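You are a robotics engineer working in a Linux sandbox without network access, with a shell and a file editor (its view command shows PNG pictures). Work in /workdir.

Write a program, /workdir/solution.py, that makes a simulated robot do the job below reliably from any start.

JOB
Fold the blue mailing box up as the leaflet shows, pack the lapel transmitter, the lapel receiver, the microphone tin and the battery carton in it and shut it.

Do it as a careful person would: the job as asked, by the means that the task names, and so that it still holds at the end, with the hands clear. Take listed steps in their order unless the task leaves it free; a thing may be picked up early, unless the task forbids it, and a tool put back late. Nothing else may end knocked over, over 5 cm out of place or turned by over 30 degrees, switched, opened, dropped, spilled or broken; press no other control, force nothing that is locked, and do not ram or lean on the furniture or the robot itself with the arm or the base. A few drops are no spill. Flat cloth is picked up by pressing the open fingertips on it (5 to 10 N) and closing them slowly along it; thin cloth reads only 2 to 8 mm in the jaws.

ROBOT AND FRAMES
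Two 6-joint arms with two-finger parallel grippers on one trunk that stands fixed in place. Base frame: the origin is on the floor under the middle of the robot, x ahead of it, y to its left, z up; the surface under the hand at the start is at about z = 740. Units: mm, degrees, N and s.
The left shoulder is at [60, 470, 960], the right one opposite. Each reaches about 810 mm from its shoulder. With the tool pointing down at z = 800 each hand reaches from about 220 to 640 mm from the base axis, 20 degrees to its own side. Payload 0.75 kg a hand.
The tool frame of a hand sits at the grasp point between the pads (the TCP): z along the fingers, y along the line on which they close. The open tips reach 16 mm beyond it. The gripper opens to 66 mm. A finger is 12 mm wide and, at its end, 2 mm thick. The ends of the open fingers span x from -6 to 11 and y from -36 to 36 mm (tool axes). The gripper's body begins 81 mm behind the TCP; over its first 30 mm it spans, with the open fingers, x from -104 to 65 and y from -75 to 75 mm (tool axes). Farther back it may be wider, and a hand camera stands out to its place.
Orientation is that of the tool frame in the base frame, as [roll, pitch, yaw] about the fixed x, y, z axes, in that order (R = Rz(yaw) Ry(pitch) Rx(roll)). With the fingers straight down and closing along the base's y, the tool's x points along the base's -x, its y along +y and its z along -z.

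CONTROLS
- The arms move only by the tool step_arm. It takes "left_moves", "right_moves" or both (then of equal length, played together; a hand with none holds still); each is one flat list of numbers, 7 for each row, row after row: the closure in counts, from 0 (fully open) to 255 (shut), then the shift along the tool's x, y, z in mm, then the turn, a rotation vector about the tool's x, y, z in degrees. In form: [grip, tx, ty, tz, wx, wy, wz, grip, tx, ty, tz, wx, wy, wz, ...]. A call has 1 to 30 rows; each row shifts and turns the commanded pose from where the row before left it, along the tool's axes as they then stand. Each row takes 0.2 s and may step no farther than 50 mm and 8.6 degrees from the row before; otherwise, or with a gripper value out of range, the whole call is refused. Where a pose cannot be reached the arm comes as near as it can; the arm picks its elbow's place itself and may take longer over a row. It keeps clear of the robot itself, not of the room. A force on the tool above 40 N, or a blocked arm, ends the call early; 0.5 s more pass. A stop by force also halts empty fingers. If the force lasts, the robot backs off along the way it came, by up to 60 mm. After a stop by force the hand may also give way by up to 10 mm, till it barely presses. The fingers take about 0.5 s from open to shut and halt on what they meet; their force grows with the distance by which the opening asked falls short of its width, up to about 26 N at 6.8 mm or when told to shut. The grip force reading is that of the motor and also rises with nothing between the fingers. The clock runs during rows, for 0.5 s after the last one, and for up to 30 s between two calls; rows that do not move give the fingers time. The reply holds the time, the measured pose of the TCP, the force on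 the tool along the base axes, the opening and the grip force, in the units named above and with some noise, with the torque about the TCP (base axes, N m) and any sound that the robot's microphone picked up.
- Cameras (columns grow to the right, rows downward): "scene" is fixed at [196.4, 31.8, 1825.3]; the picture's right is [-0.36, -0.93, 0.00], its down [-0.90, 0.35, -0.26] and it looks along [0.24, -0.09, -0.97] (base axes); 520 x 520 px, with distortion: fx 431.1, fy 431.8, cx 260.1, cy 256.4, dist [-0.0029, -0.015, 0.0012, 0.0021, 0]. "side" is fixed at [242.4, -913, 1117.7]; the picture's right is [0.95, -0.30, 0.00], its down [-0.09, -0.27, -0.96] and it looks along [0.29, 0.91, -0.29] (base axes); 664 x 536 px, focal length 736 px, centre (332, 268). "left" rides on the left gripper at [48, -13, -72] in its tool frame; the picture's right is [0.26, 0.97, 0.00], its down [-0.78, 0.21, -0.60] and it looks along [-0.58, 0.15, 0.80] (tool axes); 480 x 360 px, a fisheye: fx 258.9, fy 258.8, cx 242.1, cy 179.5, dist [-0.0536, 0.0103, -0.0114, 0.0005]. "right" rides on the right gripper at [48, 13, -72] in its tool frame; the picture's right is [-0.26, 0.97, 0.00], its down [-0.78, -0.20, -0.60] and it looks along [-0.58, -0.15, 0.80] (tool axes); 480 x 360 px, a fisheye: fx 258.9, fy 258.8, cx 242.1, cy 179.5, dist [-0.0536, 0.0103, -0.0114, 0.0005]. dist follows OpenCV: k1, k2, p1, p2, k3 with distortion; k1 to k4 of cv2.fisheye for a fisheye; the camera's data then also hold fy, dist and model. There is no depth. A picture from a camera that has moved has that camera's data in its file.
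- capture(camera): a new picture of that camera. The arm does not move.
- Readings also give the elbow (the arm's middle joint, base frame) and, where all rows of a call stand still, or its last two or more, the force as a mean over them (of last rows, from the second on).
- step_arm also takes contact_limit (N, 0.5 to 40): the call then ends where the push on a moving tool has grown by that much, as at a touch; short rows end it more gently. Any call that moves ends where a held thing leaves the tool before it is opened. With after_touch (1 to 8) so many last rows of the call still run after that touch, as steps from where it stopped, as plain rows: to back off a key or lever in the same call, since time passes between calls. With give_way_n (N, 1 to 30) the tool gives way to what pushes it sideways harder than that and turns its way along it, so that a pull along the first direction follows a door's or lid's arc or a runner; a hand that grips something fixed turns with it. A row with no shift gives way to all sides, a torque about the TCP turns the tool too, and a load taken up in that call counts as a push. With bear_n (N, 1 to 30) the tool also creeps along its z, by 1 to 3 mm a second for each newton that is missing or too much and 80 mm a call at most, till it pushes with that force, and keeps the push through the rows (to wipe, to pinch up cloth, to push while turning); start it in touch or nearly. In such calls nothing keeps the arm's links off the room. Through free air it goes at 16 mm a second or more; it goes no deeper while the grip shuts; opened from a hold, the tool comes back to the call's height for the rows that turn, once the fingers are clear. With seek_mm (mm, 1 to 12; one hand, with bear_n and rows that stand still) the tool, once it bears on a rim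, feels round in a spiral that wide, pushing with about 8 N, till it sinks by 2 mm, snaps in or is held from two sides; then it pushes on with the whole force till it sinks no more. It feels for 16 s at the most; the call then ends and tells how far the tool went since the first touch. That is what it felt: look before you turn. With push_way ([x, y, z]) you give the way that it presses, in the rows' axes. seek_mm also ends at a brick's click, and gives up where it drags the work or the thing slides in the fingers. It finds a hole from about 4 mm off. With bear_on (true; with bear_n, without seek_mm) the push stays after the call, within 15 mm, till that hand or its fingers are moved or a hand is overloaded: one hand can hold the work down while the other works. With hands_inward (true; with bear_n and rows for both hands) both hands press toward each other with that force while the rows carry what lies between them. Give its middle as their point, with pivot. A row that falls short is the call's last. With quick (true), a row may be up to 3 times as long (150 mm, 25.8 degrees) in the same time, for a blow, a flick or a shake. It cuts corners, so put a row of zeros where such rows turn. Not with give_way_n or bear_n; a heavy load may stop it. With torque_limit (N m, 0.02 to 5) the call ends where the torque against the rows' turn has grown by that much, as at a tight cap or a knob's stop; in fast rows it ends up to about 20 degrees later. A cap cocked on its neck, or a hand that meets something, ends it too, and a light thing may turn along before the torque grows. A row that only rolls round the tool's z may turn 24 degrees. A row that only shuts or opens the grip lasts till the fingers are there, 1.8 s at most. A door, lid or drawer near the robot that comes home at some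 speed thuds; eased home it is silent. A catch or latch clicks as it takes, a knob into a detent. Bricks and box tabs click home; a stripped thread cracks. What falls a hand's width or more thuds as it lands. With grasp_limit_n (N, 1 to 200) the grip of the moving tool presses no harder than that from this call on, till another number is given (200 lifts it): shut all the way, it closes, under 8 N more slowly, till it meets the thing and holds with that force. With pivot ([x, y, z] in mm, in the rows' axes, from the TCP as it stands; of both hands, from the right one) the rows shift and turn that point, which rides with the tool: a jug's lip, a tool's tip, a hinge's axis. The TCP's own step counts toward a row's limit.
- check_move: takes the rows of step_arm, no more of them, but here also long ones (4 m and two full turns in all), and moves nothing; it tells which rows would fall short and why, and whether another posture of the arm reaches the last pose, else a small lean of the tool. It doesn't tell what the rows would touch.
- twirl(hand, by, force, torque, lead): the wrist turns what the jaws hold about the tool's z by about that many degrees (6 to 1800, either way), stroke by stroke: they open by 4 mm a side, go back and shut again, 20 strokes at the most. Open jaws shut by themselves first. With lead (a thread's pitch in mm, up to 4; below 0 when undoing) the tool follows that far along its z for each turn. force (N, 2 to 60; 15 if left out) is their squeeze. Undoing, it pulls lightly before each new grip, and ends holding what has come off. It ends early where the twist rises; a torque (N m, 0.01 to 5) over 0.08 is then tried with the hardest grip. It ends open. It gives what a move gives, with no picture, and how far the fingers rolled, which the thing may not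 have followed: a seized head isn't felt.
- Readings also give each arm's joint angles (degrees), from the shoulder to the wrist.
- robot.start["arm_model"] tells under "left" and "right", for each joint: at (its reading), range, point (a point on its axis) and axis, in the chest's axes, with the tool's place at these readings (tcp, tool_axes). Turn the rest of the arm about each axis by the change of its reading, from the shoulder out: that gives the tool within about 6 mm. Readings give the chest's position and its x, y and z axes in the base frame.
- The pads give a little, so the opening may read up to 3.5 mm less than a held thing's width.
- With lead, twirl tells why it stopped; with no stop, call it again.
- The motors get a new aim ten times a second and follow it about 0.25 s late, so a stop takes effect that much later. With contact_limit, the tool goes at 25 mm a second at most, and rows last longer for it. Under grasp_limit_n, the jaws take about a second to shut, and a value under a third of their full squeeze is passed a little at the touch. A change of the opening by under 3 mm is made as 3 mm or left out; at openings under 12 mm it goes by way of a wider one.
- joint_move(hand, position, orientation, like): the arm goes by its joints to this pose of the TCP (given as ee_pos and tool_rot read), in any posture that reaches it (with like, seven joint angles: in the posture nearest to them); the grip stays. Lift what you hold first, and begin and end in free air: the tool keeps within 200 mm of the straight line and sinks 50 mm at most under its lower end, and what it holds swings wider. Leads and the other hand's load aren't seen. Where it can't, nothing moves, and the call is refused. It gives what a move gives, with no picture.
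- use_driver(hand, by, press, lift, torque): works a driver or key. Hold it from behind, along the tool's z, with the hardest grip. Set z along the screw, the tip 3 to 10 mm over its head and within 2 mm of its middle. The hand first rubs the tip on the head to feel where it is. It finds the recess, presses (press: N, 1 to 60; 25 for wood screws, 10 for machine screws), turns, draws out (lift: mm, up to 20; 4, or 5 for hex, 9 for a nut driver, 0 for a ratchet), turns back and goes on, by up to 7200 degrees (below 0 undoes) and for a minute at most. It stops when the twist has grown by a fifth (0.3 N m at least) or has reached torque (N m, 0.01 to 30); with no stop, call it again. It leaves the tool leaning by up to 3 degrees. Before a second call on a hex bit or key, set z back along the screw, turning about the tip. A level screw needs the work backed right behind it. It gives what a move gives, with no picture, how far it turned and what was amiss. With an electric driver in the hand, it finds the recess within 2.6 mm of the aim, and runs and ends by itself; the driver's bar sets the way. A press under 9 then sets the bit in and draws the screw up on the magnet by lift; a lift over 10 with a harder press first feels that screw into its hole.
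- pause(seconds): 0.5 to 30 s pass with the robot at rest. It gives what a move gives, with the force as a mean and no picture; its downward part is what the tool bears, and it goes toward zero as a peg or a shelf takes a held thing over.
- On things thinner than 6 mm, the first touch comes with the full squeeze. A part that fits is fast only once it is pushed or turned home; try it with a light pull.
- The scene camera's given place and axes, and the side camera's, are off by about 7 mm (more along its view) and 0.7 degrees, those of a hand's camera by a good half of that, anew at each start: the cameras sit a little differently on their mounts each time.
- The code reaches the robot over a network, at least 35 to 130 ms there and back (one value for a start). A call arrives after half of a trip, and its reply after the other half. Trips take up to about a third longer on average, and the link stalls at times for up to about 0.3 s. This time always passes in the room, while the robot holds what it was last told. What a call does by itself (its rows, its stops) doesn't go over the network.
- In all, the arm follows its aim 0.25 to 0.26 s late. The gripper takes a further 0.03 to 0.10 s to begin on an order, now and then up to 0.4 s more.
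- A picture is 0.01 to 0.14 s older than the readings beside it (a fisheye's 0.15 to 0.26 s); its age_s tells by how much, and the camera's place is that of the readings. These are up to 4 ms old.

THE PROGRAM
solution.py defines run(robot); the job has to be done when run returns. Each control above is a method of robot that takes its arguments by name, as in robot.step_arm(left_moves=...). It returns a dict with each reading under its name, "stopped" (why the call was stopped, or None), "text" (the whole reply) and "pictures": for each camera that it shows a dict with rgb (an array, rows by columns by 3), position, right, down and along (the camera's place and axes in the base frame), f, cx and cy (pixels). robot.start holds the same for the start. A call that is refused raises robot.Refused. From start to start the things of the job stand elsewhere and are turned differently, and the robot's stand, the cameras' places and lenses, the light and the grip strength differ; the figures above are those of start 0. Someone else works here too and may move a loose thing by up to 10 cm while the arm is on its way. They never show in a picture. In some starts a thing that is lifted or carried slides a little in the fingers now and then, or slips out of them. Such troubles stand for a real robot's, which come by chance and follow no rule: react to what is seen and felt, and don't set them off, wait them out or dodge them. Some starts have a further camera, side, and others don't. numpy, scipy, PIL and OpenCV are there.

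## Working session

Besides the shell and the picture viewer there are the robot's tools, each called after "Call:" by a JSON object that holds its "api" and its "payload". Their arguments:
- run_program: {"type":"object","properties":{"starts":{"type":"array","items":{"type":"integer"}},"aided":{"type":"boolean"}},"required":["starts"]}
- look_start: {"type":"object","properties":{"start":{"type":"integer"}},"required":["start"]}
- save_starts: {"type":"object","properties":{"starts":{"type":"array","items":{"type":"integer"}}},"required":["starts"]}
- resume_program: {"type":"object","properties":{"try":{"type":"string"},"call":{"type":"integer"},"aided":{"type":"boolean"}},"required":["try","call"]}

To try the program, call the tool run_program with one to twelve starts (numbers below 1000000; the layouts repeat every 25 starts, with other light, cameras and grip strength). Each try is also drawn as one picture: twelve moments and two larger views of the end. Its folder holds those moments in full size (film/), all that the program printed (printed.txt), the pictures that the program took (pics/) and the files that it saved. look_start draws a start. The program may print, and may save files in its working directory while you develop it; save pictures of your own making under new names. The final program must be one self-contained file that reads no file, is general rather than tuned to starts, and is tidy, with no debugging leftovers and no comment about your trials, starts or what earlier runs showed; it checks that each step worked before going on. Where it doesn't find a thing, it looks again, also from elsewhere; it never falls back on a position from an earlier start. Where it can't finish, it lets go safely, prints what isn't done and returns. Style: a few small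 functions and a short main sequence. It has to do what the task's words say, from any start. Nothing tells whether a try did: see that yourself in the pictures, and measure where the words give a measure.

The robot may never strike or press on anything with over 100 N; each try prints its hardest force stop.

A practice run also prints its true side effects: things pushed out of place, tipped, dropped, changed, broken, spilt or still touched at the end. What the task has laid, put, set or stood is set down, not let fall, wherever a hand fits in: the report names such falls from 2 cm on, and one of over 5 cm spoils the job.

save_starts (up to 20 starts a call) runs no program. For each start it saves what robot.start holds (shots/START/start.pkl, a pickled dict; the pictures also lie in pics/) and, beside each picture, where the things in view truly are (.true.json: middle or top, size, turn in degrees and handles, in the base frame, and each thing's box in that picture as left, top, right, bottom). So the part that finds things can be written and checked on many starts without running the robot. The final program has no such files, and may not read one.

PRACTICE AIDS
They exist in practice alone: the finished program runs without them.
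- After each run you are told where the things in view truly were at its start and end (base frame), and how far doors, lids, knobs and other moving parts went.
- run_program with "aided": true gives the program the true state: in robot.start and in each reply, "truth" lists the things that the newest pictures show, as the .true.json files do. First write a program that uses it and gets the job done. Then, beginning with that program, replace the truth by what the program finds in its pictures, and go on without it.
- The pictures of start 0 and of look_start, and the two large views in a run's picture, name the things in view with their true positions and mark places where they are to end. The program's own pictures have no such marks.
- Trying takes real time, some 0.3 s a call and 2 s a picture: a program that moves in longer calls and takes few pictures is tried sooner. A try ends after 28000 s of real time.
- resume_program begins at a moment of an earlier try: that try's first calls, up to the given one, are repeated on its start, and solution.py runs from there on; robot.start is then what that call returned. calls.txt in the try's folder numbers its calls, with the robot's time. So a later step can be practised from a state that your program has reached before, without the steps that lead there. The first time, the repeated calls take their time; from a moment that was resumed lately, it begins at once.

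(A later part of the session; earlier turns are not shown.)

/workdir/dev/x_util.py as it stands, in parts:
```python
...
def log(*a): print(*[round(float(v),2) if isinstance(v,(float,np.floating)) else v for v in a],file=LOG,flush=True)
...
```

```bash
cd /workdir; cat > dev/lg.sh <<'E'
#!/bin/bash
# lg.sh RUN [from-pattern]
R=/workdir/runs/$1; cat $R/log.txt | sed -e 's/ [LR][BF]ear=\(8[4-9]\|9[0-2]\)//g; s/ [LR]side=\(8[6-9]\|90\)//g; s/\.0\b//g; s/  */ /g; s/\[ /[/g; s/ |\s*$//' | cut -c1-170 | sed -n "/${2:-^}/,\$p"
E
dev/lg.sh 064_start10
```

```text
> 0 find_blank
 fit scene [393.8 -14.2 0.7] err [5.8 16.8 -0.1]
< ok 5s [388, -31] 1 
> 6 survey
 fit scene [393.8 -14.2 0.7] err [5.8 16.8 -0.1]
 fit scene [393.8 -14.2 0.7] err [5.8 16.8 -0.1]
 calib [0.2 -0.3 0. -0. -3.3 2.8 -8.6 5.4 -3. 0.9 1. 5.8 0.2 0.3 0.1] [-0.2 -0.3 0.4 0.9 1. -5. 7.4 2. 0.6 2. -0. -0.6 -0.3 -0. -0.2] [2.9 -0.8 0.5 -0.1 0.5 -0.2] place e
< ok 32s [388, -31] 1 
> 34 clear_away lapel transmitter
 spot scene transmitter 0.88 [514. -311. 0.] err [0. 1. 0.]
 spot right transmitter 0.94 [514. -310. 3.] err [0. 2. 3.]
 held 45.4 18.6
 held 45.4 17.8
 spot right transmitter 0.94 [388. -440. 0.] err [1. 2. -3.]
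< ok 12s [388, -31] 1 
> 47 clear_away lapel receiver
 spot scene receiver 0.90 [386. -347. 69.] err [3. -4. 1.]
 spot right receiver 0.94 [384. -342. 66.] err [1. 1. -2.]
 held 45.4 18.2
 held 45.3 18
 spot right receiver 0.94 [488. -442. 6.] err [2. 2. 2.]
< ok 12s [388, -31] 1 
> 59 clear_away microphone tin
 spot scene tin 0.96 [567. 423. -5.3] err [2. 1. 0.]
 spot left tin 0.94 [573. 425. -5.] err [8. 3. 0.]
 held 47.2 18.1
 held 47.2 18.3
 spot left tin 0.94 [528. 442. -3.4] err [8. 3. 0.]
< ok 10s [388, -31] 1 
> 71 clear_away battery carton
 spot scene carton 0.87 [551. 303. 120.] err [3. -1. -4.]
 spot left carton 0.90 [553. 305. 123.] err [5. 1. -1.]
 held 30.2 18
 held 30.2 18.1
 spot left carton 0.92 [387. 443. -3.] err [5. 4. 1.]
< ok 11s [388, -31] 1 
> 83 survey_work_place
 fit scene [390.2 -30. 0.8] err [2.2 1. 0.1]
 drag [390.2 -30. 0.8] -> [390. -80. 0.]
 fit scene [395.2 -69.5 -1.6] err [2.2 1.5 0.3]
 fit scene [395.3 -69.6 -1.6] err [2.3 1.4 0.3]
 fit scene [395.2 -69.5 -1.6] err [2.2 1.5 0.3]
 calib [0.1 -0.3 0.1 0. -3.3 2.6 -9.9 4.3 -3. 0.9 0.7 5.6 0.1 0.3 0.1] [-0.3 -0.3 0.3 0.9 1.1 -4.8 6.6 2.2 -0.2 1.7 -0. -0.9 -0.3 0. -0.2] [2.5 -1.5 0.7 -0.2 0.5 -0.1] pl
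< ok 42s [393, -71] -2 
> 117 raise_side 1
 fit scene [394.4 -69.7 -1.7] err [1.4 1.3 0.2]
 fit scene [394.5 -69.8 -1.7] err [1.5 1.2 0.1]
 fit scene [394.9 -73.1 -2.8] err [2.9 0.9 0.1]
 fit scene [394.2 -73.2 -2.8] err [2.2 1.8 0.1]
< ok 37s [392, -75] -3 RFear=-19
> 143 raise_side -1
 fit scene [394.2 -73.2 -2.8] err [2.2 1.8 0.1]
 drag [394.2 -73.2 -2.8] -> [428. -80. 0.]
!! call 146 {'stopped in row 9 (left hand)': 'the force on the tool passed its limit at 40 N (the readings are from after stopped in row 9 (left hand): the force on the t
TROUBLE 146 Trouble('stopped in row 9 (left hand): the force on the tool passed its limit at 40 N (the readings are from after the stop); the commanded pose is no [392, -
> 153 raise_side -1
 fit scene [402.6 -73.1 -2.5] err [1.6 1.9 0.2]
 drag [402.6 -73.1 -2.5] -> [428. -80. 0.]
 fit scene [425.3 -74.7 -1.5] err [1.3 1.3 0.4]
 fit scene [425.3 -74.6 -1.4] err [1.3 1.4 0.4]
 fit scene [425.5 -74.9 -1.5] err [1.5 1.1 0.3]
 fit scene [426.3 -74.7 -1.9] err [1.3 1.3 0.3]
 fit scene [426.9 -74.7 -2. ] err [1.9 1.3 0.2]
 fit scene [428.4 -74.1 -2.7] err [1.4 0.9 0.2]
< ok 51s [427, -75] -3 LFear=-13 RFear=-19
> 193 turn_ears -1
 fit scene [428.4 -74.2 -2.7] err [1.4 0.8 0.2]
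 fit scene [428.7 -74.8 -2.7] err [1.7 1.2 0.2]
< ok 36s [428, -77] -3 LBear=-13 LFear=82 Lside=85 RBear=-19
> 212 turn_ears 1
 fit scene [429.5 -75.5 -2.7] err [1.5 1.5 0.2]
 drag [429.5 -75.5 -2.7] -> [415. -25. 0.]
 fit scene [428.3 -39.2 1. ] err [1.3 0.8 -0.1]
 drag [428.3 -39.2 1. ] -> [415. -25. 0.]
 fit scene [426.3 -33.9 1.5] err [1.3 1.1 0.4]
 drag [426.3 -33.9 1.5] -> [415. -25. 0.]
 fit scene [423.3 -29.6 1. ] err [1.3 1.4 -0. ]
 fit scene [423.8 -28.3 1.1] err [1.8 1.7 -0. ]
< ok 55s [423, -29] 1 LFear=82 Lside=85
> 246 roll_front
 fit scene [425.5 -26.7 1.1] err [1.5 1.3 0.1]
 drag [425.5 -26.7 1.1] -> [410. -80. 0.]
 fit scene [420.1 -66.6 -1.3] err [1.1 1.4 -0.3]
 drag [420.1 -66.6 -1.3] -> [410. -80. 0.]
 fit scene [417.2 -71.4 -1.2] err [1.2 1.6 -0.1]
 fit scene [417.1 -71.5 -1.2] err [1.1 1.5 -0.1]
 fit scene [418.2 -72.9 -1. ] err [1.2 1.1 0.1]
 fit scene [419.4 -73.5 -0.6] err [1.4 0.5 0.1]
 fit scene [421.4 -73.4 0. ] err [2.4 0.6 0. ]
 fit scene [421.8 -74. 0.1] err [2.8 -0. 0.5]
 fit scene [418.9 -73.1 -0.6] err [-0.1 0.9 -0.2]
!! call 299 {'stopped in row 1 (left hand)': 'the force on the tool passed its limit at 40 N (the readings are from after stopped in row 1 (left hand): the force on the t
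TROUBLE 299 Trouble('stopped in row 1 (left hand): the force on the tool passed its limit at 40 N (the readings are from after the stop); the commanded pose is no [419, -
> 306 roll_front
 fit scene [304.7 -458.5 -11.1] err [44.7 -47.5 1.1]
 drag [304.7 -458.5 -11.1] -> [410. -80. 0.]
!! call 308 {'left hand out of reach, approached as far as the arm can': 'row 25 (row 25: joint 2 at its end (1 is at the None
TROUBLE 308 Trouble('a pose was out of reach') [260, -411] -12 tilt 30 Fw=88 inw=110 wtop=44
!! call 309 {'right hand out of reach, approached as far as the arm can': "row 1 (row 1: the arm can't take that pose from None
!! call 311 {'heard': 'thud'} None
> 316 roll_front
TROUBLE 317 Trouble('the box cannot be made out') [174, -581] -28 
```

```bash
cd /workdir; wc -l dev/p[0-9]*.py dev/x_util.py; cat dev/p0_core.py dev/p1_move.py
```

```text
  277 dev/p0_core.py
  215 dev/p1_move.py
  249 dev/p2_see.py
   61 dev/p3_calib.py
  196 dev/p4_items.py
  275 dev/p5_fold.py
   79 dev/p6_shut.py
   43 dev/p7_main.py
   83 dev/x_util.py
 1478 total
"""Folds the blue mailing box, packs the four parts of the microphone set in it and shuts it."""
from contextlib import suppress

import cv2
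import numpy as np
from scipy.spatial.transform import Rotation

TABLE = 740.0
HANDS = ('left', 'right')
SIDE = {'left': 1, 'right': -1}
UP = np.array([0.0, 0.0, 1.0])


class Trouble(Exception):
    """A step did not go as it should."""


class Slipped(Trouble):
    """What the fingers held has left them."""


# ---------------------------------------------------------------- geometry

def unit(v):
    v = np.asarray(v, float)
    return v / np.linalg.norm(v)


def rot(axis, degrees):
    return cv2.Rodrigues(unit(axis) * np.radians(degrees))[0]


def frame(position=(0, 0, 0), axes=None):
    T = np.eye(4)
    T[:3, 3] = position
    if axes is not None:
        T[:3, :3] = axes
    return T


def inverse(T):
    return frame(-T[:3, :3].T @ T[:3, 3], T[:3, :3].T)


def apply(T, points):
    return np.asarray(points, float) @ T[:3, :3].T + T[:3, 3]


def turn_about(point, axis, degrees):
    R = rot(axis, degrees)
    return frame(point - R @ np.asarray(point, float), R)


def twist(v):
    """The frame of a shift (mm) and a rotation vector (degrees)."""
    return frame(v[:3], cv2.Rodrigues(np.radians(v[3:6]))[0])


def untwist(T):
    return np.r_[T[:3, 3], np.degrees(Rotation.from_matrix(T[:3, :3]).as_rotvec())]


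def blend(A, B, share):
    return A @ twist(untwist(inverse(A) @ B) * share)


def flat_pose(x, y, yaw):
    return frame((x, y, TABLE), rot(UP, yaw))


def heading_of(v):
    return np.degrees(np.arctan2(v[1], v[0]))


def wrap(degrees):
    return (degrees + 180) % 360 - 180


def tool_axes(heading, slope, roll=0.0):
    """Fingers pointing towards a compass heading and down by a slope; at roll 0
    they close level, with the camera below and the bracket above them."""
    level = np.array([[0, 0, 1.0], [0, 1, 0], [-1, 0, 0]])
    return rot(UP, heading) @ rot((0, 1, 0), slope) @ level @ rot(UP, roll)


def aim(along, closing):
    """Tool axes with the fingers along one direction, closing as nearly as can be along another."""
    z = unit(along)
    y = unit(closing - z * np.dot(closing, z))
    return np.c_[np.cross(y, z), y, z]


def cos_sin(degrees):
    return np.cos(np.radians(degrees)), np.sin(np.radians(degrees))


# ---------------------------------------------------------------- cameras

def camera_pose(pic):
    u, _, vt = np.linalg.svd(np.array([pic['right'], pic['down'], pic['along']], float).T)
    return frame(pic['position'], u @ vt)


def project(pic, camera, points):
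    c = apply(inverse(camera), points)
    d = pic.get('dist')
    if pic.get('model') == 'fisheye':
        r = np.hypot(c[..., 0], c[..., 1]) + 1e-9
        t = np.minimum(np.arctan2(r, c[..., 2]), 1.35)
        q = t * t
        s = t * (1 + q * (d[0] + q * (d[1] + q * (d[2] + q * d[3])))) / r
        x, y = c[..., 0] * s, c[..., 1] * s
    else:
        z = np.maximum(c[..., 2], 1.0)
        x, y = c[..., 0] / z, c[..., 1] / z
        if d is not None:
            q = np.minimum(x * x + y * y, 1.5)
            k = 1 + q * (d[0] + q * (d[1] + q * d[4]))
            x, y = (x * k + 2 * d[2] * x * y + d[3] * (q + 2 * x * x),
                    y * k + d[2] * (q + 2 * y * y) + 2 * d[3] * x * y)
    return np.stack([pic['f'] * x + pic['cx'], pic.get('fy', pic['f']) * y + pic['cy']], -1)


def cast(points, eye, z):
    """Where points seem to lie on the level plane at height z, to an eye above them."""
    return (eye + (points - eye) * (eye[2] - z) / np.maximum(eye[2] - points[:, 2:], 1.0))[:, :2]


# ---------------------------------------------------------------- kinematics

UPPER_ARM, FOREARM, WRIST_TO_TCP = np.hypot(300, 60), 300.0, 199.7
ELBOW_SET = np.degrees(np.arctan2(60, 300))


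def links(hand, q):
    """Frames of the six joints and of the tool, at these joint readings."""
    s = SIDE[hand]
    steps = (((60, 470 * s, 960), UP, -s * q[0]), ((0, 0, 0), (0, 1, 0), q[1]),
             ((60, 0, 300), (0, 1, 0), q[2] - 90), ((200, 0, 0), (1, 0, 0), -s * q[3]),
             ((100, 0, 0), (0, 1, 0), q[4]), ((WRIST_TO_TCP, 0, 0), (1, 0, 0), -s * q[5]))
    T, out = np.eye(4), []
    for shift, axis, angle in steps:
        T = T @ frame(shift, rot(axis, angle))
        out.append(T)
    return out + [T @ frame(axes=tool_axes(0, 0))]


def joints_for(hand, T, near=None):
    """Joint angles (elbow up; the wrist as near as can be to a posture) for a tool pose,
    and the reach to spare in mm."""
    s = SIDE[hand]
    w = T[:3, 3] - WRIST_TO_TCP * T[:3, 2] - (60, 470 * s, 960)
    heading, out, span = heading_of(w), np.hypot(w[0], w[1]), np.linalg.norm(w)
    spare = UPPER_ARM + FOREARM - span
    at_shoulder = np.degrees(np.arccos(np.clip((UPPER_ARM**2 + span**2 - FOREARM**2) / (2 * UPPER_ARM * span), -1, 1)))
    at_elbow = np.degrees(np.arccos(np.clip((UPPER_ARM**2 + FOREARM**2 - span**2) / (2 * UPPER_ARM * FOREARM), -1, 1)))
    lean = 90 - np.degrees(np.arctan2(w[2], out)) - at_shoulder - ELBOW_SET
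    bend = 180 - at_elbow + ELBOW_SET
    M = (rot(UP, heading) @ rot((0, 1, 0), lean + bend - 90)).T @ T[:3, :3] @ tool_axes(0, 0).T
    pitch = np.degrees(np.arccos(np.clip(M[0, 0], -1, 1)))
    roll = np.degrees(np.arctan2(M[1, 0], -M[2, 0]))
    spin = np.degrees(np.arctan2(M[0, 1], M[0, 2]))
    if abs(wrap(-s * roll - (0 if near is None else near[3]))) > (120 if near is None else 90):
        roll, pitch, spin = wrap(roll + 180), -pitch, wrap(spin + 180)
    return np.array([-s * heading, lean, bend, -s * roll, pitch, -s * spin]), spare


def bearing(hand, point):
    """The heading from a hand's shoulder to a point."""
    return heading_of(point[:2] - np.array([60, 470 * SIDE[hand]]))


def block(x, y, z, spacing=12.0):
    """Points on the surface of a block with these spans."""
    axes = [np.linspace(a, b, max(2, int(abs(b - a) / spacing) + 2)) for a, b in (x, y, z)]
    grid = np.stack(np.meshgrid(*axes, indexing='ij'), -1).reshape(-1, 3)
    return grid[np.any((grid == grid.min(0)) | (grid == grid.max(0)), axis=1)]


FINGER_PROFILE = np.array([[15, -1, 8, 1.2], [0, -6, 11, 7], [-25, -12, 15, 16], [-42, -15, 21, 23],
                           [-50, -16, 24, 26], [-81, -18, 23, 26]], float)


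def finger_points():
    """The surface of the finger on the +y side, shut: its section at each z is given by FINGER_PROFILE."""
    points = []
    for z in np.r_[15:-50:-4, -50:-82:-8]:
        x0, x1, thick = (np.interp(-z, -FINGER_PROFILE[:, 0], FINGER_PROFILE[:, k]) for k in (1, 2, 3))
        points.append(block((x0, x1), (0, thick), (z, z), 7.0))
    return np.unique(np.concatenate(points), axis=0)


FINGER = finger_points()
BODY = np.concatenate([block((-22, 24), (-68, 68), (-81, -97)), block((-30, 24), (-32, 32), (-97, -200), 18),
                       block((36, 62), (-24, 24), (-62, -90)), block((-104, -30), (-23, 23), (-84, -135), 15)])


def hand_points(width):
    return np.concatenate([FINGER + (0, width / 2, 0), (FINGER + (0, width / 2, 0)) * (1, -1, 1), BODY])


def arm_balls(hand, q):
    """Centres of balls (some 40 mm in radius) that fill the arm from the shoulder to the wrist."""
    frames = links(hand, q)
    shoulder, elbow, wrist = (frames[k][:3, 3] for k in (1, 2, 4))
    return np.concatenate([np.linspace(shoulder, elbow, 8), np.linspace(elbow, wrist, 9), [apply(frames[5], (-150, 0, 0))]])


# ---------------------------------------------------------------- the box

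CARD = 2.6
HALF_W, HALF_D, WALL = 101.5, 81.5, 53.0


def rectangle(x0, x1, y0, y1):
    return [(x0, y0), (x1, y0), (x1, y1), (x0, y1)]


def symmetric(half):
    return half + [(-x, y) for x, y in reversed(half)]


def blank_panels():
    """Each panel: its parent, a point and the axis of its crease, and its outline on the flat blank.
    The box's x runs along the front wall and its y towards the lid."""
    panels = {
        'base': (None, None, None, rectangle(-HALF_W, HALF_W, -HALF_D, HALF_D)),
        'front': ('base', (0, -81.5), (-1, 0), rectangle(-100.5, 100.5, -134.7, -81.5)),
        'rim': ('front', (0, -134.7), (-1, 0), rectangle(-98.5, 98.5, -141.5, -134.7)),
        'inner': ('rim', (0, -141.5), (-1, 0), symmetric(
            [(98, -141.5), (95, -192.6), (73, -192.6), (72, -195.5), (40, -195.5), (39, -192.6)])),
        'back': ('base', (0, 81.5), (1, 0), rectangle(-100.5, 100.5, 81.5, 134.5)),
        'lid': ('back', (0, 134.5), (1, 0), rectangle(-96, 96, 134.5, 287.5)),
        'flap': ('lid', (0, 287.5), (1, 0), symmetric([(92, 287.5), (80, 332)]))}
    wing = [(96, 138.5), (110, 146.5), (122, 159), (141, 190.5), (141, 263), (96, 280)]
    ear = [(103.5, 78.5), (152.7, 78.5), (152.7, 119), (142.5, 137.5), (103.5, 137.5)]
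    for s, mark in ((1, '+'), (-1, '-')):
        panels['side' + mark] = ('base', (s * HALF_W, 0), (0, -s), rectangle(s * HALF_W, s * 154.5, -78.5, 78.5))
        panels['wing' + mark] = ('lid', (s * 96, 0), (0, -s), [(s * x, y) for x, y in wing])
        for e, end in ((1, 'back'), (-1, 'front')):
            panels[end + ' ear' + mark] = ('side' + mark, (0, e * 78.5), (e, 0), [(s * x, e * y) for x, y in ear])
    return panels


PANELS = blank_panels()


def panel_frames(folds):
    """Where each panel of the blank gets to with the creases folded by these angles."""
    out = {}
    for name, (parent, point, axis, _) in PANELS.items():
        out[name] = np.eye(4) if parent is None else out[parent] @ turn_about(
            np.r_[point, CARD / 2], np.r_[axis, 0], folds.get(name, 0.0))
    return out


class Box:
    """What is known of the box. Its frame has x away from the robot and y towards
    the lid, so it is a mirrored frame where the lid lies to the right."""

    def __init__(self, place, mirror):
        self.place, self.mirror, self.folds = np.array(place, float), mirror, {}
        self.lid_hand, self.front_hand = HANDS[::mirror]

    def pose(self, place=None):
        return flat_pose(*(self.place if place is None else place)) @ np.diag([1, self.mirror, 1, 1])

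    def mark(self, point, axes, tip, push=(0, 0, 0), width=None):
        """Puts a point of the tool (tip) at a point of the box."""
        B = self.pose()
        R = B[:3, :3] @ axes
        return Mark(frame(apply(B, point) - R @ np.asarray(tip, float), R * (1, self.mirror, 1)), B[:3, :3] @ push, width)

    def outlines(self, eye, folds, place=None):
        """The panels as they cover the table, to an eye."""
        return [cast(apply(self.pose(place) @ T, [(x, y, CARD) for x, y in PANELS[name][3]]), eye, TABLE)
                for name, T in panel_frames(folds).items()]


# ---------------------------------------------------------------- motion

LINK_MASSES = ((1, 0.79, (20, 0, 210)), (2, 0.32, (105, 0, 0)), (3, 0.41, (50, 0, 0)),
               (4, 0.115, (46, 0, 10)), (5, 0.85, (75, 0, 20)))


def joint_axes(hand, frames):
    s = -SIDE[hand]
    return np.array([T[:3, :3] @ a for T, a in zip(
        frames, ((0, 0, s), (0, 1, 0), (0, 1, 0), (s, 0, 0), (0, 1, 0), (s, 0, 0)))])


def weight_torques(hand, q):
    frames = links(hand, q)
    axes, out = joint_axes(hand, frames), np.zeros(6)
    for link, mass, centre in LINK_MASSES:
        arms = (apply(frames[link], centre) - np.array([T[:3, 3] for T in frames[:link + 1]])) / 1000
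        out[:link + 1] += np.sum(axes[:link + 1] * np.cross(arms, (0, 0, -9.81 * mass)), axis=1)
    return out


def force_torques(hand, q, force):
    frames = links(hand, q)
    arms = (frames[-1][:3, 3] - np.array([T[:3, 3] for T in frames[:6]])) / 1000
    return np.sum(joint_axes(hand, frames) * np.cross(arms, force), axis=1)


def correction(hand, q, errors):
    """From where a tool is read to where it is, given the joints' offsets and the shoulder's shift."""
    return frame(errors[6:9]) @ links(hand, q + errors[:6])[-1] @ inverse(links(hand, q)[-1])


OPEN = 66.0
SAG = np.array([0, 0.155, 0.07, 0.2, 0.22, 0])
GIVE = np.array([0.5, 0.33, 0.25, 0.8, 0.6, 0])
DRAG = np.array([0.32, 0.16, 0.37, 0.18, 0.09, 0.38])
DRAG_BY_LOAD = np.array([0, 0.067, 0.017, 0.06, 0.03, 0])


class Arm:
    """One arm: its calibration, the pose it was told and the pose that is meant by it."""

    def __init__(self, hand, start):
        self.hand, self.errors = hand, np.zeros(15)
        self.width = OPEN
        self.restart(start)

    def restart(self, reply):
        self.posture = self.strained = self.angles(reply) + self.errors[:6]
        self.way, self.lost = np.zeros(6), True
        self.told = self.order_for(self.pose(reply), np.zeros(3))

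    def angles(self, reply):
        return np.delete(reply[self.hand + '_joint angles'], 2)

    def reading(self, reply):
        axes = Rotation.from_euler('xyz', reply[self.hand + '_tool_rot'], degrees=True).as_matrix()
        return frame(reply[self.hand + '_ee_pos'], axes)

    def pose(self, reply):
        return correction(self.hand, self.angles(reply), self.errors) @ self.reading(reply)

    def joints(self, T, near=None):
        return joints_for(self.hand, frame(-self.errors[6:9]) @ T, near)[0]

    def tool(self, q):
        return frame(self.errors[6:9]) @ links(self.hand, q)[-1]

    def order_for(self, T, push):
        """The pose to tell the arm so that, with its errors, sag and friction, it truly
        gets to T and pushes there with that force."""
        q = self.joints(T, self.posture)
        weight, effort = weight_torques(self.hand, q), force_torques(self.hand, q, push)
        strained = q + GIVE * effort
        self.way = np.clip(self.way + wrap(strained - self.strained) / 0.15, -1, 1)
        self.meant, self.posture, self.strained, self.push = T, q, strained, push
        lead = self.way * (DRAG + DRAG_BY_LOAD * np.abs(weight - effort)) - SAG * weight
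        return links(self.hand, strained - self.errors[:6] + lead)[-1]


class Mark:
    """A point of a hand's path: the tool's pose, its push there and the opening (None: as before)."""

    def __init__(self, pose, push=(0, 0, 0), width=None):
        self.pose, self.push, self.width = pose, np.asarray(push, float), width

    def shifted(self, shift):
        return Mark(frame(shift) @ self.pose, width=self.width)


class Arms:
    """Both arms: turns paths of true poses into rows."""

    def __init__(self, robot):
        self.robot, self.last = robot, robot.start
        self.arm = {h: Arm(h, robot.start) for h in HANDS}
        self.scene_errors, self.surveys, self.wood, self.clicks = np.zeros(6), [], {}, 0

    def pose(self, hand):
        return self.arm[hand].pose(self.last)

    def here(self, hand):
        arm = self.arm[hand]
        return Mark(arm.meant, arm.push, arm.width)

    def width(self, hand):
        return self.last[hand + '_width']

    def wait(self, seconds):
        self.last = self.robot.pause(seconds=seconds)

    def send(self, orders, **options):
        moves = {}
        for h, steps in orders.items():
            arm, rows = self.arm[h], []
            for T, width in steps:
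                rows += [np.clip(255 * (1 - width / OPEN), 0, 255), *untwist(inverse(arm.told) @ T)]
                arm.told = T
            moves[h + '_moves'] = [float(v) for v in rows]
        self.last = self.robot.step_arm(**moves, **options)
        self.clicks += self.last.get('heard', '').count('click')
        stopped = self.last['stopped']
        if stopped or 'hand out of reach' in self.last['text']:
            for h in HANDS if stopped else orders:
                self.arm[h].restart(self.last)
                if stopped:
                    self.arm[h].told = self.arm[h].reading(self.last)
            raise (Slipped if 'left the tool' in str(stopped) else Trouble)(stopped or 'a pose was out of reach')

    def find_aim(self, hand):
        """After a move that was cut short, the arm's aim isn't known: this tells it a new one outright."""
        arm = self.arm[hand]
        arm.told, arm.lost = arm.order_for(arm.meant, np.zeros(3)), False
        self.last = self.robot.joint_move(
            hand=hand, position=arm.told[:3, 3].tolist(), like=self.last[hand + '_joint angles'],
            orientation=Rotation.from_matrix(arm.told[:3, :3]).as_euler('xyz', degrees=True).tolist())

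    def move(self, paths, step=20.0, turn=6.0, rest=0, **options):
        """Moves the hands through their lists of marks, together."""
        paths = {h: [p] if isinstance(p, Mark) else p for h, p in paths.items()}
        orders = {h: [] for h in paths}
        for i in range(max(len(p) for p in paths.values())):
            legs = {h: (self.here(h), p[min(i, len(p) - 1)]) for h, p in paths.items()}
            n = max(rows_between(a, b, step, turn) for a, b in legs.values())
            for h, (a, b) in legs.items():
                self.arm[h].width = a.width if b.width is None else b.width
                for t in np.arange(1, n + 1) / n:
                    order = self.arm[h].order_for(blend(a.pose, b.pose, t), a.push + (b.push - a.push) * t)
                    orders[h].append((order, a.width + (self.arm[h].width - a.width) * t))
        orders = self.within_row_limits({h: o + o[-1:] * rest for h, o in orders.items()})
        for first in range(0, len(next(iter(orders.values()))), 30):
            self.send({h: o[first:first + 30] for h, o in orders.items()}, **options)

    def insist(self, hand, most):
        """Pushes harder, up to a force, where the hand has been held back from its mark."""
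        here = self.here(hand)
        push = here.push + 0.55 * (here.pose - self.pose(hand))[:3, 3]
        self.move({hand: Mark(here.pose, push * min(1.0, most / np.linalg.norm(push)))}, rest=2)

    def travel(self, goals, clear=TABLE + 110, **options):
        """A long move by the joints, with the TCP kept above a height on the way."""
        paths = {}
        for h, goal in goals.items():
            arm = self.arm[h]
            ends = [frame((0, 0, max(0, clear - T[2, 3]))) @ T for T in (arm.meant, goal.pose)]
            a, b = arm.joints(ends[0], arm.posture), arm.joints(ends[1])
            way = [arm.tool(a + (b - a) * t) for t in np.linspace(0, 1, 9)]
            paths[h] = [Mark(frame((0, 0, max(0, clear - T[2, 3]))) @ T, width=goal.width if i else None)
                        for i, T in enumerate(way)] + [goal]
        self.move(paths, step=40, turn=8, **options)

    def within_row_limits(self, orders):
        out = {h: [(self.arm[h].told, None)] for h in orders}
        for steps in zip(*orders.values()):
            legs = {h: (out[h][-1][0], T, width) for h, (T, width) in zip(orders, steps)}
            n = max(rows_between(Mark(a), Mark(b), 48, 8.3) for a, b, _ in legs.values())
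            for h, (a, b, width) in legs.items():
                out[h] += [(blend(a, b, k / n), width) for k in range(1, n + 1)]
        return {h: o[1:] for h, o in out.items()}


def rows_between(a, b, step, turn):
    gap = untwist(inverse(a.pose) @ b.pose)
    return int(max(np.linalg.norm(gap[:3]) / step, np.linalg.norm(gap[3:]) / turn, np.linalg.norm(b.push - a.push) / 6)) + 1


PARKED = {h: Mark(frame((250, 460 * SIDE[h], 950), tool_axes(0, 90))) for h in HANDS}


def park(arms, *hands):
    moving = {h: PARKED[h] for h in hands or HANDS if not np.allclose(arms.arm[h].meant, PARKED[h].pose, atol=0.01)}
    if moving:
        arms.travel(moving)
    for h in moving:
        if arms.arm[h].lost:
            arms.find_aim(h)
            arms.move({h: PARKED[h]})


def let_go(arms, hand, height=70):
    here = arms.here(hand)
    arms.move({hand: [here.shifted((0, 0, 0)), here.shifted((0, 0, height))]}, step=15)


def retreat(arms):
    """Eases both hands off whatever they touch, lifts them and parks them."""
    for _ in range(3):
        with suppress(Trouble, arms.robot.Refused):
            loose = {h: Mark(arms.pose(h), width=min(OPEN, arms.width(h) + 10)) for h in HANDS}
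            arms.move({h: [m, m, m, m.shifted((0, 0, max(0, TABLE + 130 - m.pose[2, 3])))] for h, m in loose.items()}, step=12)
            for h in sorted(HANDS, key=lambda h: -SIDE[h] * arms.pose(h)[1, 3]):
                park(arms, h)
            return
```

```bash
cd /workdir; cat dev/p5_fold.py dev/p6_shut.py dev/p7_main.py
```

```text
# ---------------------------------------------------------------- folding

SIGN = {1: '+', -1: '-'}


def fingertip(axes, y=0.0):
    """The lowest corner of a fingertip, in the tool's frame."""
    return np.array([3.5 - 4.5 * np.clip(axes[2, 0] / 0.15, -1, 1), y, 15.0])


def drag(arms, box, goal):
    """Slides the box to a place with the shut fingers of both hands pressed on it."""
    spots = {box.lid_hand: (0, 210, CARD), box.front_hand: (0, -25 if 'front' in box.folds else -90, CARD)}
    axes = {}
    for h, spot in spots.items():
        ends = [apply(box.pose(place), spot) for place in (box.place, goal)]
        far = max(np.hypot(x - 60, y - 470 * SIDE[h]) for x, y, _ in ends)
        axes[h] = tool_axes(bearing(h, sum(ends) / 2) - 10 * SIDE[h], np.interp(far, (520, 700), (75, 42)))

    def marks(share, height=0.0, force=0.0):
        place = box.place + (goal - box.place) * (min(1, 2 * share), share, share)
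        return {h: Mark(frame(apply(box.pose(place), spots[h]) + height * UP - axes[h] @ fingertip(axes[h]), axes[h]), -force * UP, 0)
                for h in spots}
    arms.travel(marks(0, 35))
    steps = [marks(0, 4)] + [marks(share, force=10) for share in np.linspace(0, 1, 9)]
    arms.move({h: [m[h] for m in steps] for h in spots}, step=10, rest=1)
    arms.move({h: [marks(1)[h], marks(1, 60)[h]] for h in spots}, step=15)
    box.place = goal
    park(arms)


def bring(arms, box, x, y):
    """Gets the box square to the robot at a place; y counts towards its lid."""
    goal = np.array([x, y * box.mirror, 0.0])
    park(arms)
    for tolerance in (1, 1, 1.5, 2):
        locate(arms, box)
        if np.all(np.abs(box.place - goal) < tolerance * np.array([7, 14, 3])):
            return
        drag(arms, box, goal)
    raise Trouble('the box does not slide to its place')


def confirm(arms, box, folds, pic=None):
    """Notes these folds as made, if the table is bare where their panels lay."""
    before = box.folds
    box.folds = {**before, **folds}
    pic = pic or locate(arms, box)
    for panel, angle in folds.items():
        if angle > 45 and still_covered(pic, box, panel) > 0.25:
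            box.folds = before
            raise Trouble('the %s has not stayed folded' % panel.strip('+-'))


class Crease:
    """A crease of the flat blank, seen from the place where a finger works on it."""

    def __init__(self, point, outward, reach):
        self.point, self.out, self.reach = np.r_[point, CARD / 2], np.r_[outward, 0.0], reach

    def ways(self, angle):
        """The directions along the panel and of its folding, at this angle."""
        c, s = cos_sin(angle)
        return c * self.out + s * UP, c * UP - s * self.out

    def at(self, angle, radius, behind=0.0):
        along, onward = self.ways(angle)
        return self.point + radius * along - behind * onward

    def push(self, angle, onward, inward=0.0):
        return np.dot((-inward, onward), self.ways(angle))


def still_there(arms, box):
    """Finds the box anew under the hand that holds it."""
    before = box.place
    locate(arms, box)
    if np.any(np.abs(box.place - before) > (20, 20, 10)):
        raise Trouble('the box has moved')


def hold_down(arms, box, hand, spot, heading, slope, force=18):
    axes = tool_axes(heading, slope)
    tip = fingertip(axes)
    arms.travel({hand: box.mark((*spot, 40), axes, tip, width=0)})
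    arms.move({hand: [box.mark((*spot, 6), axes, tip), box.mark((*spot, CARD), axes, tip, (0, 0, -force))]}, step=12)
    still_there(arms, box)


def release(arms, hand, holder):
    park(arms, hand)
    let_go(arms, holder)
    park(arms, holder)


def prying_axes(crease, lean, flip, undercut=15):
    """An open hand over a panel's edge, with the outer finger's pad tilted up towards it.
    The hand leans along the crease by an angle. Gives the axes and that finger's tip."""
    (c, s), (cl, sl) = cos_sin(undercut), cos_sin(lean)
    along = cl * (-s * crease.out - c * UP) + sl * np.cross(UP, crease.out)
    axes = aim(along, flip * (c * crease.out - s * UP))
    return axes, fingertip(axes, flip * OPEN / 2)


def pry(arms, box, hand, holder, crease, lean, flip, angle=28):
    """Presses a fingertip against a flat panel's edge and lifts it by friction till the crease gives.
    If the edge slips off, the finger springs inwards, and it begins again."""
    axes, tip = prying_axes(crease, lean, flip)
    out, edge = crease.out, crease.at(0, crease.reach, CARD / 2)
    held, outward = arms.here(holder), box.pose()[:3, :3] @ out
    arms.travel({hand: box.mark(edge + 9 * out + 25 * UP, axes, tip, width=OPEN)})
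    for force in (14, 16, 18, 20):
        arms.move({hand: [box.mark(edge + 9 * out + 3 * UP, axes, tip), box.mark(edge + 7 * out, axes, tip, -5 * UP)]}, step=8)
        arms.move({hand: box.mark(edge, axes, tip, -force * out - 5 * UP), holder: Mark(held.pose, held.push + 0.6 * force * outward)},
                  step=3, rest=1)
        arms.move({hand: [box.mark(edge, axes, tip, -force * out - down * UP) for down in (4, 3, 2, 1, 0, 0, -1)] +
                   [box.mark(crease.at(a, crease.reach, 1), axes, tip, crease.push(a, 2 + a / 20, force))
                    for a in (1, 1, 2, 4, 6, 8, *np.linspace(11, angle, 6))]}, step=8)
        caught = (arms.here(hand).pose - arms.pose(hand))[:3, 3] @ outward < 7
        arms.move({hand: box.mark(edge + 9 * out + 8 * UP, axes, tip), holder: held}, step=5)
        still_there(arms, box)
        if caught:
            return


def fold_over(arms, box, hand, holder, crease, lean, flip, angle, seconds=6.0):
    """Gets a finger under a panel that stands off the table, overbends it, and eases it back."""
    axes, tip = prying_axes(crease, lean, flip)
    r, held = crease.reach - 12, arms.here(holder)

    def at(a, radius, behind=2.0, push=(0, 0, 0)):
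        width = np.interp(a, (75, 140), (OPEN, 30))
        return box.mark(crease.at(a, radius, behind), axes, tip * (1, width / OPEN, 1), push, width)
    way = [at(0, crease.reach + 4, 0), at(0, crease.reach - 3, 0, -2 * crease.out)]
    way += [at(a, r + 7 * (a < 50), 2 + 12 * max(0, 1 - a / 75), crease.push(a, 3.5 + a / 75, 2 * (a < 60)))
            for a in np.linspace(28, angle, 10)]
    arms.move({hand: way, holder: [Mark(held.pose, held.push - 0.7 * m.push * (1, 1, 0)) for m in way]}, step=6)
    for _ in range(4 if seconds else 0):
        arms.wait(seconds / 4)
        arms.insist(hand, 14)
    arms.move({hand: [at(a, r) for a in np.linspace(angle - 10, 0.43 * angle, 5)], holder: held}, step=8)
    let_go(arms, hand, 60)


def raise_side(arms, box, s):
    hand, holder = box.front_hand, box.lid_hand
    x, y, lean, heading = (390, -35, 35, -65) if s > 0 else (428, 25, -10, -85)
    crease = Crease((s * HALF_W, y), (s, 0), 53)
    bring(arms, box, x, -80)
    hold_down(arms, box, holder, (-35 * s, y), heading, 52)
    pry(arms, box, hand, holder, crease, lean, 1)
    fold_over(arms, box, hand, holder, crease, lean, 1, 149)
    release(arms, hand, holder)
    confirm(arms, box, {'side' + SIGN[s]: 90, 'front ear' + SIGN[s]: -25, 'back ear' + SIGN[s]: -25})


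def turn_ear(arms, box, hand, s, e):
    """Sweeps an ear round with the shut fingers and overbends it. The tips push it low down and rise
    at first, so that the side stays upright and the ear's corner stays off the flat wall under it."""
    def at(a, push=0.0, lift=0.0):
        c, n = cos_sin(a)
        axes = tool_axes(-e * (90 - s * np.interp(a, (-45, 10, 30, 150), (8, -16, -16, 33))), 50)
        along, onward = np.array([-s * n, e * c, 0]), np.array([-s * c, -e * n, 0])
        hinge = (s * 103, e * 78.5, np.interp(a, (5, 40, 75), (7, 13, 5)) + lift)
        return box.mark(hinge + 48 * along - 3 * onward, axes, fingertip(axes), push * (onward - UP * (a > 60)), 0)
    arms.travel({hand: at(-62, lift=20)})
    arms.move({hand: [at(-62)] + [at(a, 1.5) for a in (-45, -30, -15, 5, 15, 25, 40)]}, step=6, rest=1)
    arms.move({hand: [at(a, 1.5) for a in np.linspace(55, 140, 7)]}, step=8)
    arms.wait(3)
    arms.move({hand: [at(a, lift=2) for a in np.linspace(125, 65, 6)] + [at(60, lift=75)]}, step=12)


def turn_ears(arms, box, e):
    hand, holder = (box.lid_hand, box.front_hand)[::e]
    ears = {('back' if e > 0 else 'front') + ' ear' + SIGN[s]: s for s in (1, -1)}
    bring(arms, box, *((415, -25) if e > 0 else (428, -80)))
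    hold_down(arms, box, holder, (0, -50 * e), 75 * e, 55, force=14)
    for ear, s in ears.items():
        if box.folds[ear] < 45:
            turn_ear(arms, box, hand, s, e)
    arms.travel({hand: box.mark((0, 95 * e, 110), tool_axes(-90 * e, 70), (0, 0, 0), width=OPEN)}, rest=2)
    pic = look(arms, hand)
    release(arms, hand, holder)
    for ear in ears:
        confirm(arms, box, {ear: 90}, pic)


def raise_front(arms, box):
    """Raises the front wall, and rolls the inner wall over the ears with the upper fingertip."""
    hand, holder = box.front_hand, box.lid_hand
    crease = Crease((0, -HALF_D), (0, -1), 111.1)
    pry(arms, box, hand, holder, crease, 0, -1, angle=36)
    fold_over(arms, box, hand, holder, crease, 0, -1, 80, seconds=0)
    box.folds['front'] = 40
    still_there(arms, box)

    def at(point, slope, width, push=(0, 0, 0)):
        c, s = cos_sin(slope)
        return box.mark(point, aim((0, c, -s), np.array([0, s, c])), (3.5, width / 2, 15), push, width)

    def rolled(b):
        (c, s), (ch, sh) = cos_sin(b), cos_sin(min(b - 13, 95))
        normal, r = np.array([0, -c, s]), np.interp(b, (0, 90), (38, 47))
        point = np.array([0, -HALF_D + 6.8 * sh + r * s, 54.5 + 6.8 * ch + r * c]) + 1.3 * normal
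        slope = np.interp(b, (0, 90, 165), (60, 68, 90))
        width = np.interp(b, (45, 90), (50, 59)) if b < 90 else (point[1] + HALF_D + 1.3) / cos_sin(slope)[1]
        return at(point, slope, width, -5 * normal + (0, np.interp(b, (90, 180), (0, 5)), 0))
    arms.move({hand: [at(crease.at(70, 190), 60, 20), at(crease.at(25, 150), 55, 0), at(crease.at(25, 105), 55, 0)]})
    arms.move({hand: [at(crease.at(a, 97, 3), 55 + a / 18, np.interp(a, (45, 80), (0, 50)), crease.push(a, 2.5))
                      for a in np.linspace(35, 88, 7)]}, step=8)
    arms.move({hand: [rolled(b) for b in (*range(0, 160, 15), 160)]}, step=5, rest=1)


def pinch_walls(arms, box):
    """Pinches the inner wall to the front wall, low down and a little harder each time.
    That walks the tabs over the base till they drop into their slots."""
    hand, holder = box.front_hand, box.lid_hand
    held = arms.here(holder)

    def pinch(width, y, z, push=(0, 0, 0), rest=1):
        with suppress(Slipped):
            arms.move({hand: box.mark((0, y, z), aim(-UP, np.array([0, 1, 0])), (3.5, 0, 15), push, width), holder: held}, step=4, rest=rest)
    pinch(36, -67, 11, rest=0)
    pinch(36, -67, 4, -2 * UP)
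    pinch(20, -73, 5)
    for width in (14, 11, 9, 7.5, 6.5, 5.5, 4.5, 3, 0):
        pinch(width, -77, 5, rest=2)
        pinch(arms.width(hand) + 4, -77, 5)
    pinch(30, -78, 6)
    let_go(arms, hand, 80)


def seat_tabs(arms, box):
    """Presses on the rim till the tabs are home."""
    def at(z, force=0):
        return box.mark((0, -75.5, z), tool_axes(-90, 90), (3.5, 0, 15), -force * UP, 50)
    arms.move({box.front_hand: at(85)}, turn=8)
    arms.move({box.front_hand: [at(61), at(56, 4), at(56, 14), at(56, 23)]}, step=5, rest=3)
    arms.move({box.front_hand: [at(56), at(90)]}, step=12)


def roll_front(arms, box):
    bring(arms, box, 410, -80)
    hold_down(arms, box, box.lid_hand, (0, 45), -75, 52)
    raise_front(arms, box)
    pinch_walls(arms, box)
    seat_tabs(arms, box)
    release(arms, box.front_hand, box.lid_hand)
    confirm(arms, box, {'front': 90, 'rim': 90, 'inner': 90})


def raise_wing(arms, box, s):
    hand, holder = box.lid_hand, box.front_hand
    y, lean, heading = (238, -35, 65) if s > 0 else (207, 10, 85)
    crease = Crease((s * 96, y), (s, 0), 45)
    bring(arms, box, 408 - 12 * s, -115)
    hold_down(arms, box, holder, (-35 * s, y), heading, 52)
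    pry(arms, box, hand, holder, crease, lean, -1)
    fold_over(arms, box, hand, holder, crease, lean, -1, 148)
    release(arms, hand, holder)
    confirm(arms, box, {'wing' + SIGN[s]: 88})


def raise_flap(arms, box):
    """Folds the flap short of square, so that it will spring against the front wall and hold the lid."""
    hand, holder = box.lid_hand, box.front_hand
    crease = Crease((-18, 287.5), (0, 1), 44.5)
    bring(arms, box, 418, -115)
    hold_down(arms, box, holder, (30, 202), 80, 50)
    pry(arms, box, hand, holder, crease, -18, 1)
    fold_over(arms, box, hand, holder, crease, -18, 1, 128, seconds=0)
    release(arms, hand, holder)
    confirm(arms, box, {'flap': 63})


# ---------------------------------------------------------------- shutting

TIPS = (3.5, 0, 15)


def press_rim(arms, box):
    axes = tool_axes(90, 48)
    tip, hand = fingertip(axes), box.front_hand
    arms.travel({hand: box.mark((0, -77, 80), axes, tip, width=40)})
    arms.move({hand: [box.mark((0, -77, 59), axes, tip), box.mark((0, -77, 56), axes, tip, -4 * UP)]}, step=6, rest=1)
    arms.move({hand: box.mark((0, -77, 56), axes, tip, (0, 2, -18))}, rest=2)


def raise_lid(arms, box):
    """Swings the lid off the table by a wing, so that a finger can get behind it."""
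    def on_wing(back, width, off=0.0):
        T, axes = panel_frames({'back': back})['lid'], tool_axes(-90, 59)
        return box.mark(apply(T, (-96, 195, 20) - off * axes[:, 2]), T[:3, :3] @ axes, TIPS, width=width)
    hand = box.lid_hand
    arms.travel({hand: on_wing(0, 34, 50)})
    arms.move({hand: [on_wing(0, 34), on_wing(0, 0)]}, step=10, rest=3)
    arms.move({hand: [on_wing(a, 0) for a in range(5, 56, 5)]}, step=10, rest=5)
    arms.move({hand: [on_wing(a, 0) for a in (46, 37, 28)] + [on_wing(28, 34)] * 2 + [on_wing(28, 34, 50)]}, step=12)
    box.folds['back'] = 22


def behind_lid(box, angle, radius, force=0.0):
    """The shut fingertips on the lid's outer face, with the lid swung off the table by an angle."""
    back, (c, s) = min(angle, np.interp(angle, (90, 120), (86, 90))), cos_sin(angle)
    axes = tool_axes(np.interp(angle, (90, 150), (-85, -68)), np.interp(angle, (20, 150), (42, 56)))
    point = apply(panel_frames({'back': back, 'lid': angle - back})['lid'], (0, 134.5 + radius, 0))
    return box.mark(point, axes, TIPS, force * np.array([0, -s, c]), 0)


def on_flap(box, angle, flap, radius, off=0.0, force=0.0):
    """The shut fingertips on the flap's outer face, with the back wall upright."""
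    T = panel_frames({'back': 90, 'lid': angle - 90, 'flap': flap})['flap']
    return box.mark(apply(T, (0, 287.5 + radius, -off - 2)), tool_axes(90, 42), TIPS, force * T[:3, 2], 0)


def swing_lid(arms, box):
    """Pushes the lid up and over till its wings are in the box."""
    hand = box.lid_hand
    arms.travel({hand: behind_lid(box, 4, 200)}, clear=TABLE + 170)
    arms.move({hand: [behind_lid(box, 5, 125)] +
               [behind_lid(box, a, np.interp(a, (15, 60), (120, 105)), 1) for a in range(15, 91, 15)]}, step=12, rest=2)
    arms.move({hand: [behind_lid(box, a, 103, 1.5) for a in (100, 110, 120, 135, 146)]}, step=10, rest=1)
    box.folds.update(back=88, lid=58)


def tuck_flap(arms, box):
    """One hand bends the flap in behind the front wall while the other presses the lid down near its hinge."""
    hand, other = box.lid_hand, box.front_hand
    here, front = arms.here(other), box.pose()[:3, :3] @ (0, -1, 0.33)
    arms.move({other: [here.shifted((0, 0, 0)), here.shifted(45 * front)]}, step=12)
    still_there(arms, box)
    arms.move({other: on_flap(box, 156, 50, 38, 25)}, step=12)
    arms.move({hand: [behind_lid(box, 146, 50, 2), behind_lid(box, 156, 50, 2)]}, step=6, rest=1)
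    for flap, radius in ((62, 38), (75, 36), (90, 34), (106, 32)):
        arms.move({other: on_flap(box, 156, flap, radius, 0, 1 + (flap - 60) / 20)}, step=5, rest=1)
    for angle, flap in ((161, 105), (166, 103)):
        arms.move({hand: behind_lid(box, angle, 50, 2.5), other: on_flap(box, angle, flap, 30, 0, 3)}, step=5, rest=1)
    arms.move({other: arms.here(other).shifted(35 * front)}, step=6)
    arms.move({hand: [behind_lid(box, a, 50, force) for a, force in ((172, 3), (176, 4), (179, 5))]}, step=5, rest=2)


def shut(arms, box):
    bring(arms, box, 398, -14)
    press_rim(arms, box)
    raise_lid(arms, box)
    still_there(arms, box)
    swing_lid(arms, box)
    tuck_flap(arms, box)
    arms.wait(10)
    let_go(arms, box.lid_hand)
    park(arms)
    confirm(arms, box, {'back': 90, 'lid': 90, 'flap': 90})


# ---------------------------------------------------------------- the job

def attempt(arms, step, *arguments):
    """Runs a step, and after any trouble gets the hands clear and tries it again."""
    for tries_left in (2, 1, 0):
        try:
            return step(arms, *arguments)
        except (Trouble, arms.robot.Refused) as trouble:
            retreat(arms)
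            if not tries_left:
                raise Trouble(trouble)


def survey_work_place(arms, box):
    bring(arms, box, 390, -80)
    survey(arms, box)


def plan(box, items):
    """The steps of the job: what each is for, the function that does it, and its arguments."""
    return ([('survey the blank', survey, box)] +
            [('make room for folding', clear_away, box, item, items) for item in items] +
            [('survey the work place', survey_work_place, box)] +
            [('raise the sides', raise_side, box, s) for s in (1, -1)] +
            [('turn the ears in', turn_ears, box, e) for e in (-1, 1)] +
            [('roll the front wall in', roll_front, box)] +
            [("fold the lid's wings", raise_wing, box, s) for s in (1, -1)] +
            [("fold the lid's flap", raise_flap, box), ('set the box ready for packing', bring, box, 398, -14)] +
            [('pack the ' + item.name, pack, box, item, items) for item in items] +
            [('shut the lid', shut, box)])


def run(robot):
    arms, steps = Arms(robot), [('the whole job',)]
    try:
        steps = plan(attempt(arms, find_blank), microphone_set())
        while steps:
            attempt(arms, *steps[0][1:])
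            steps.pop(0)
    except Trouble as trouble:
        print('Stopped: %s. Not done: %s.' % (trouble, ', '.join(dict.fromkeys(step[0] for step in steps))))
```

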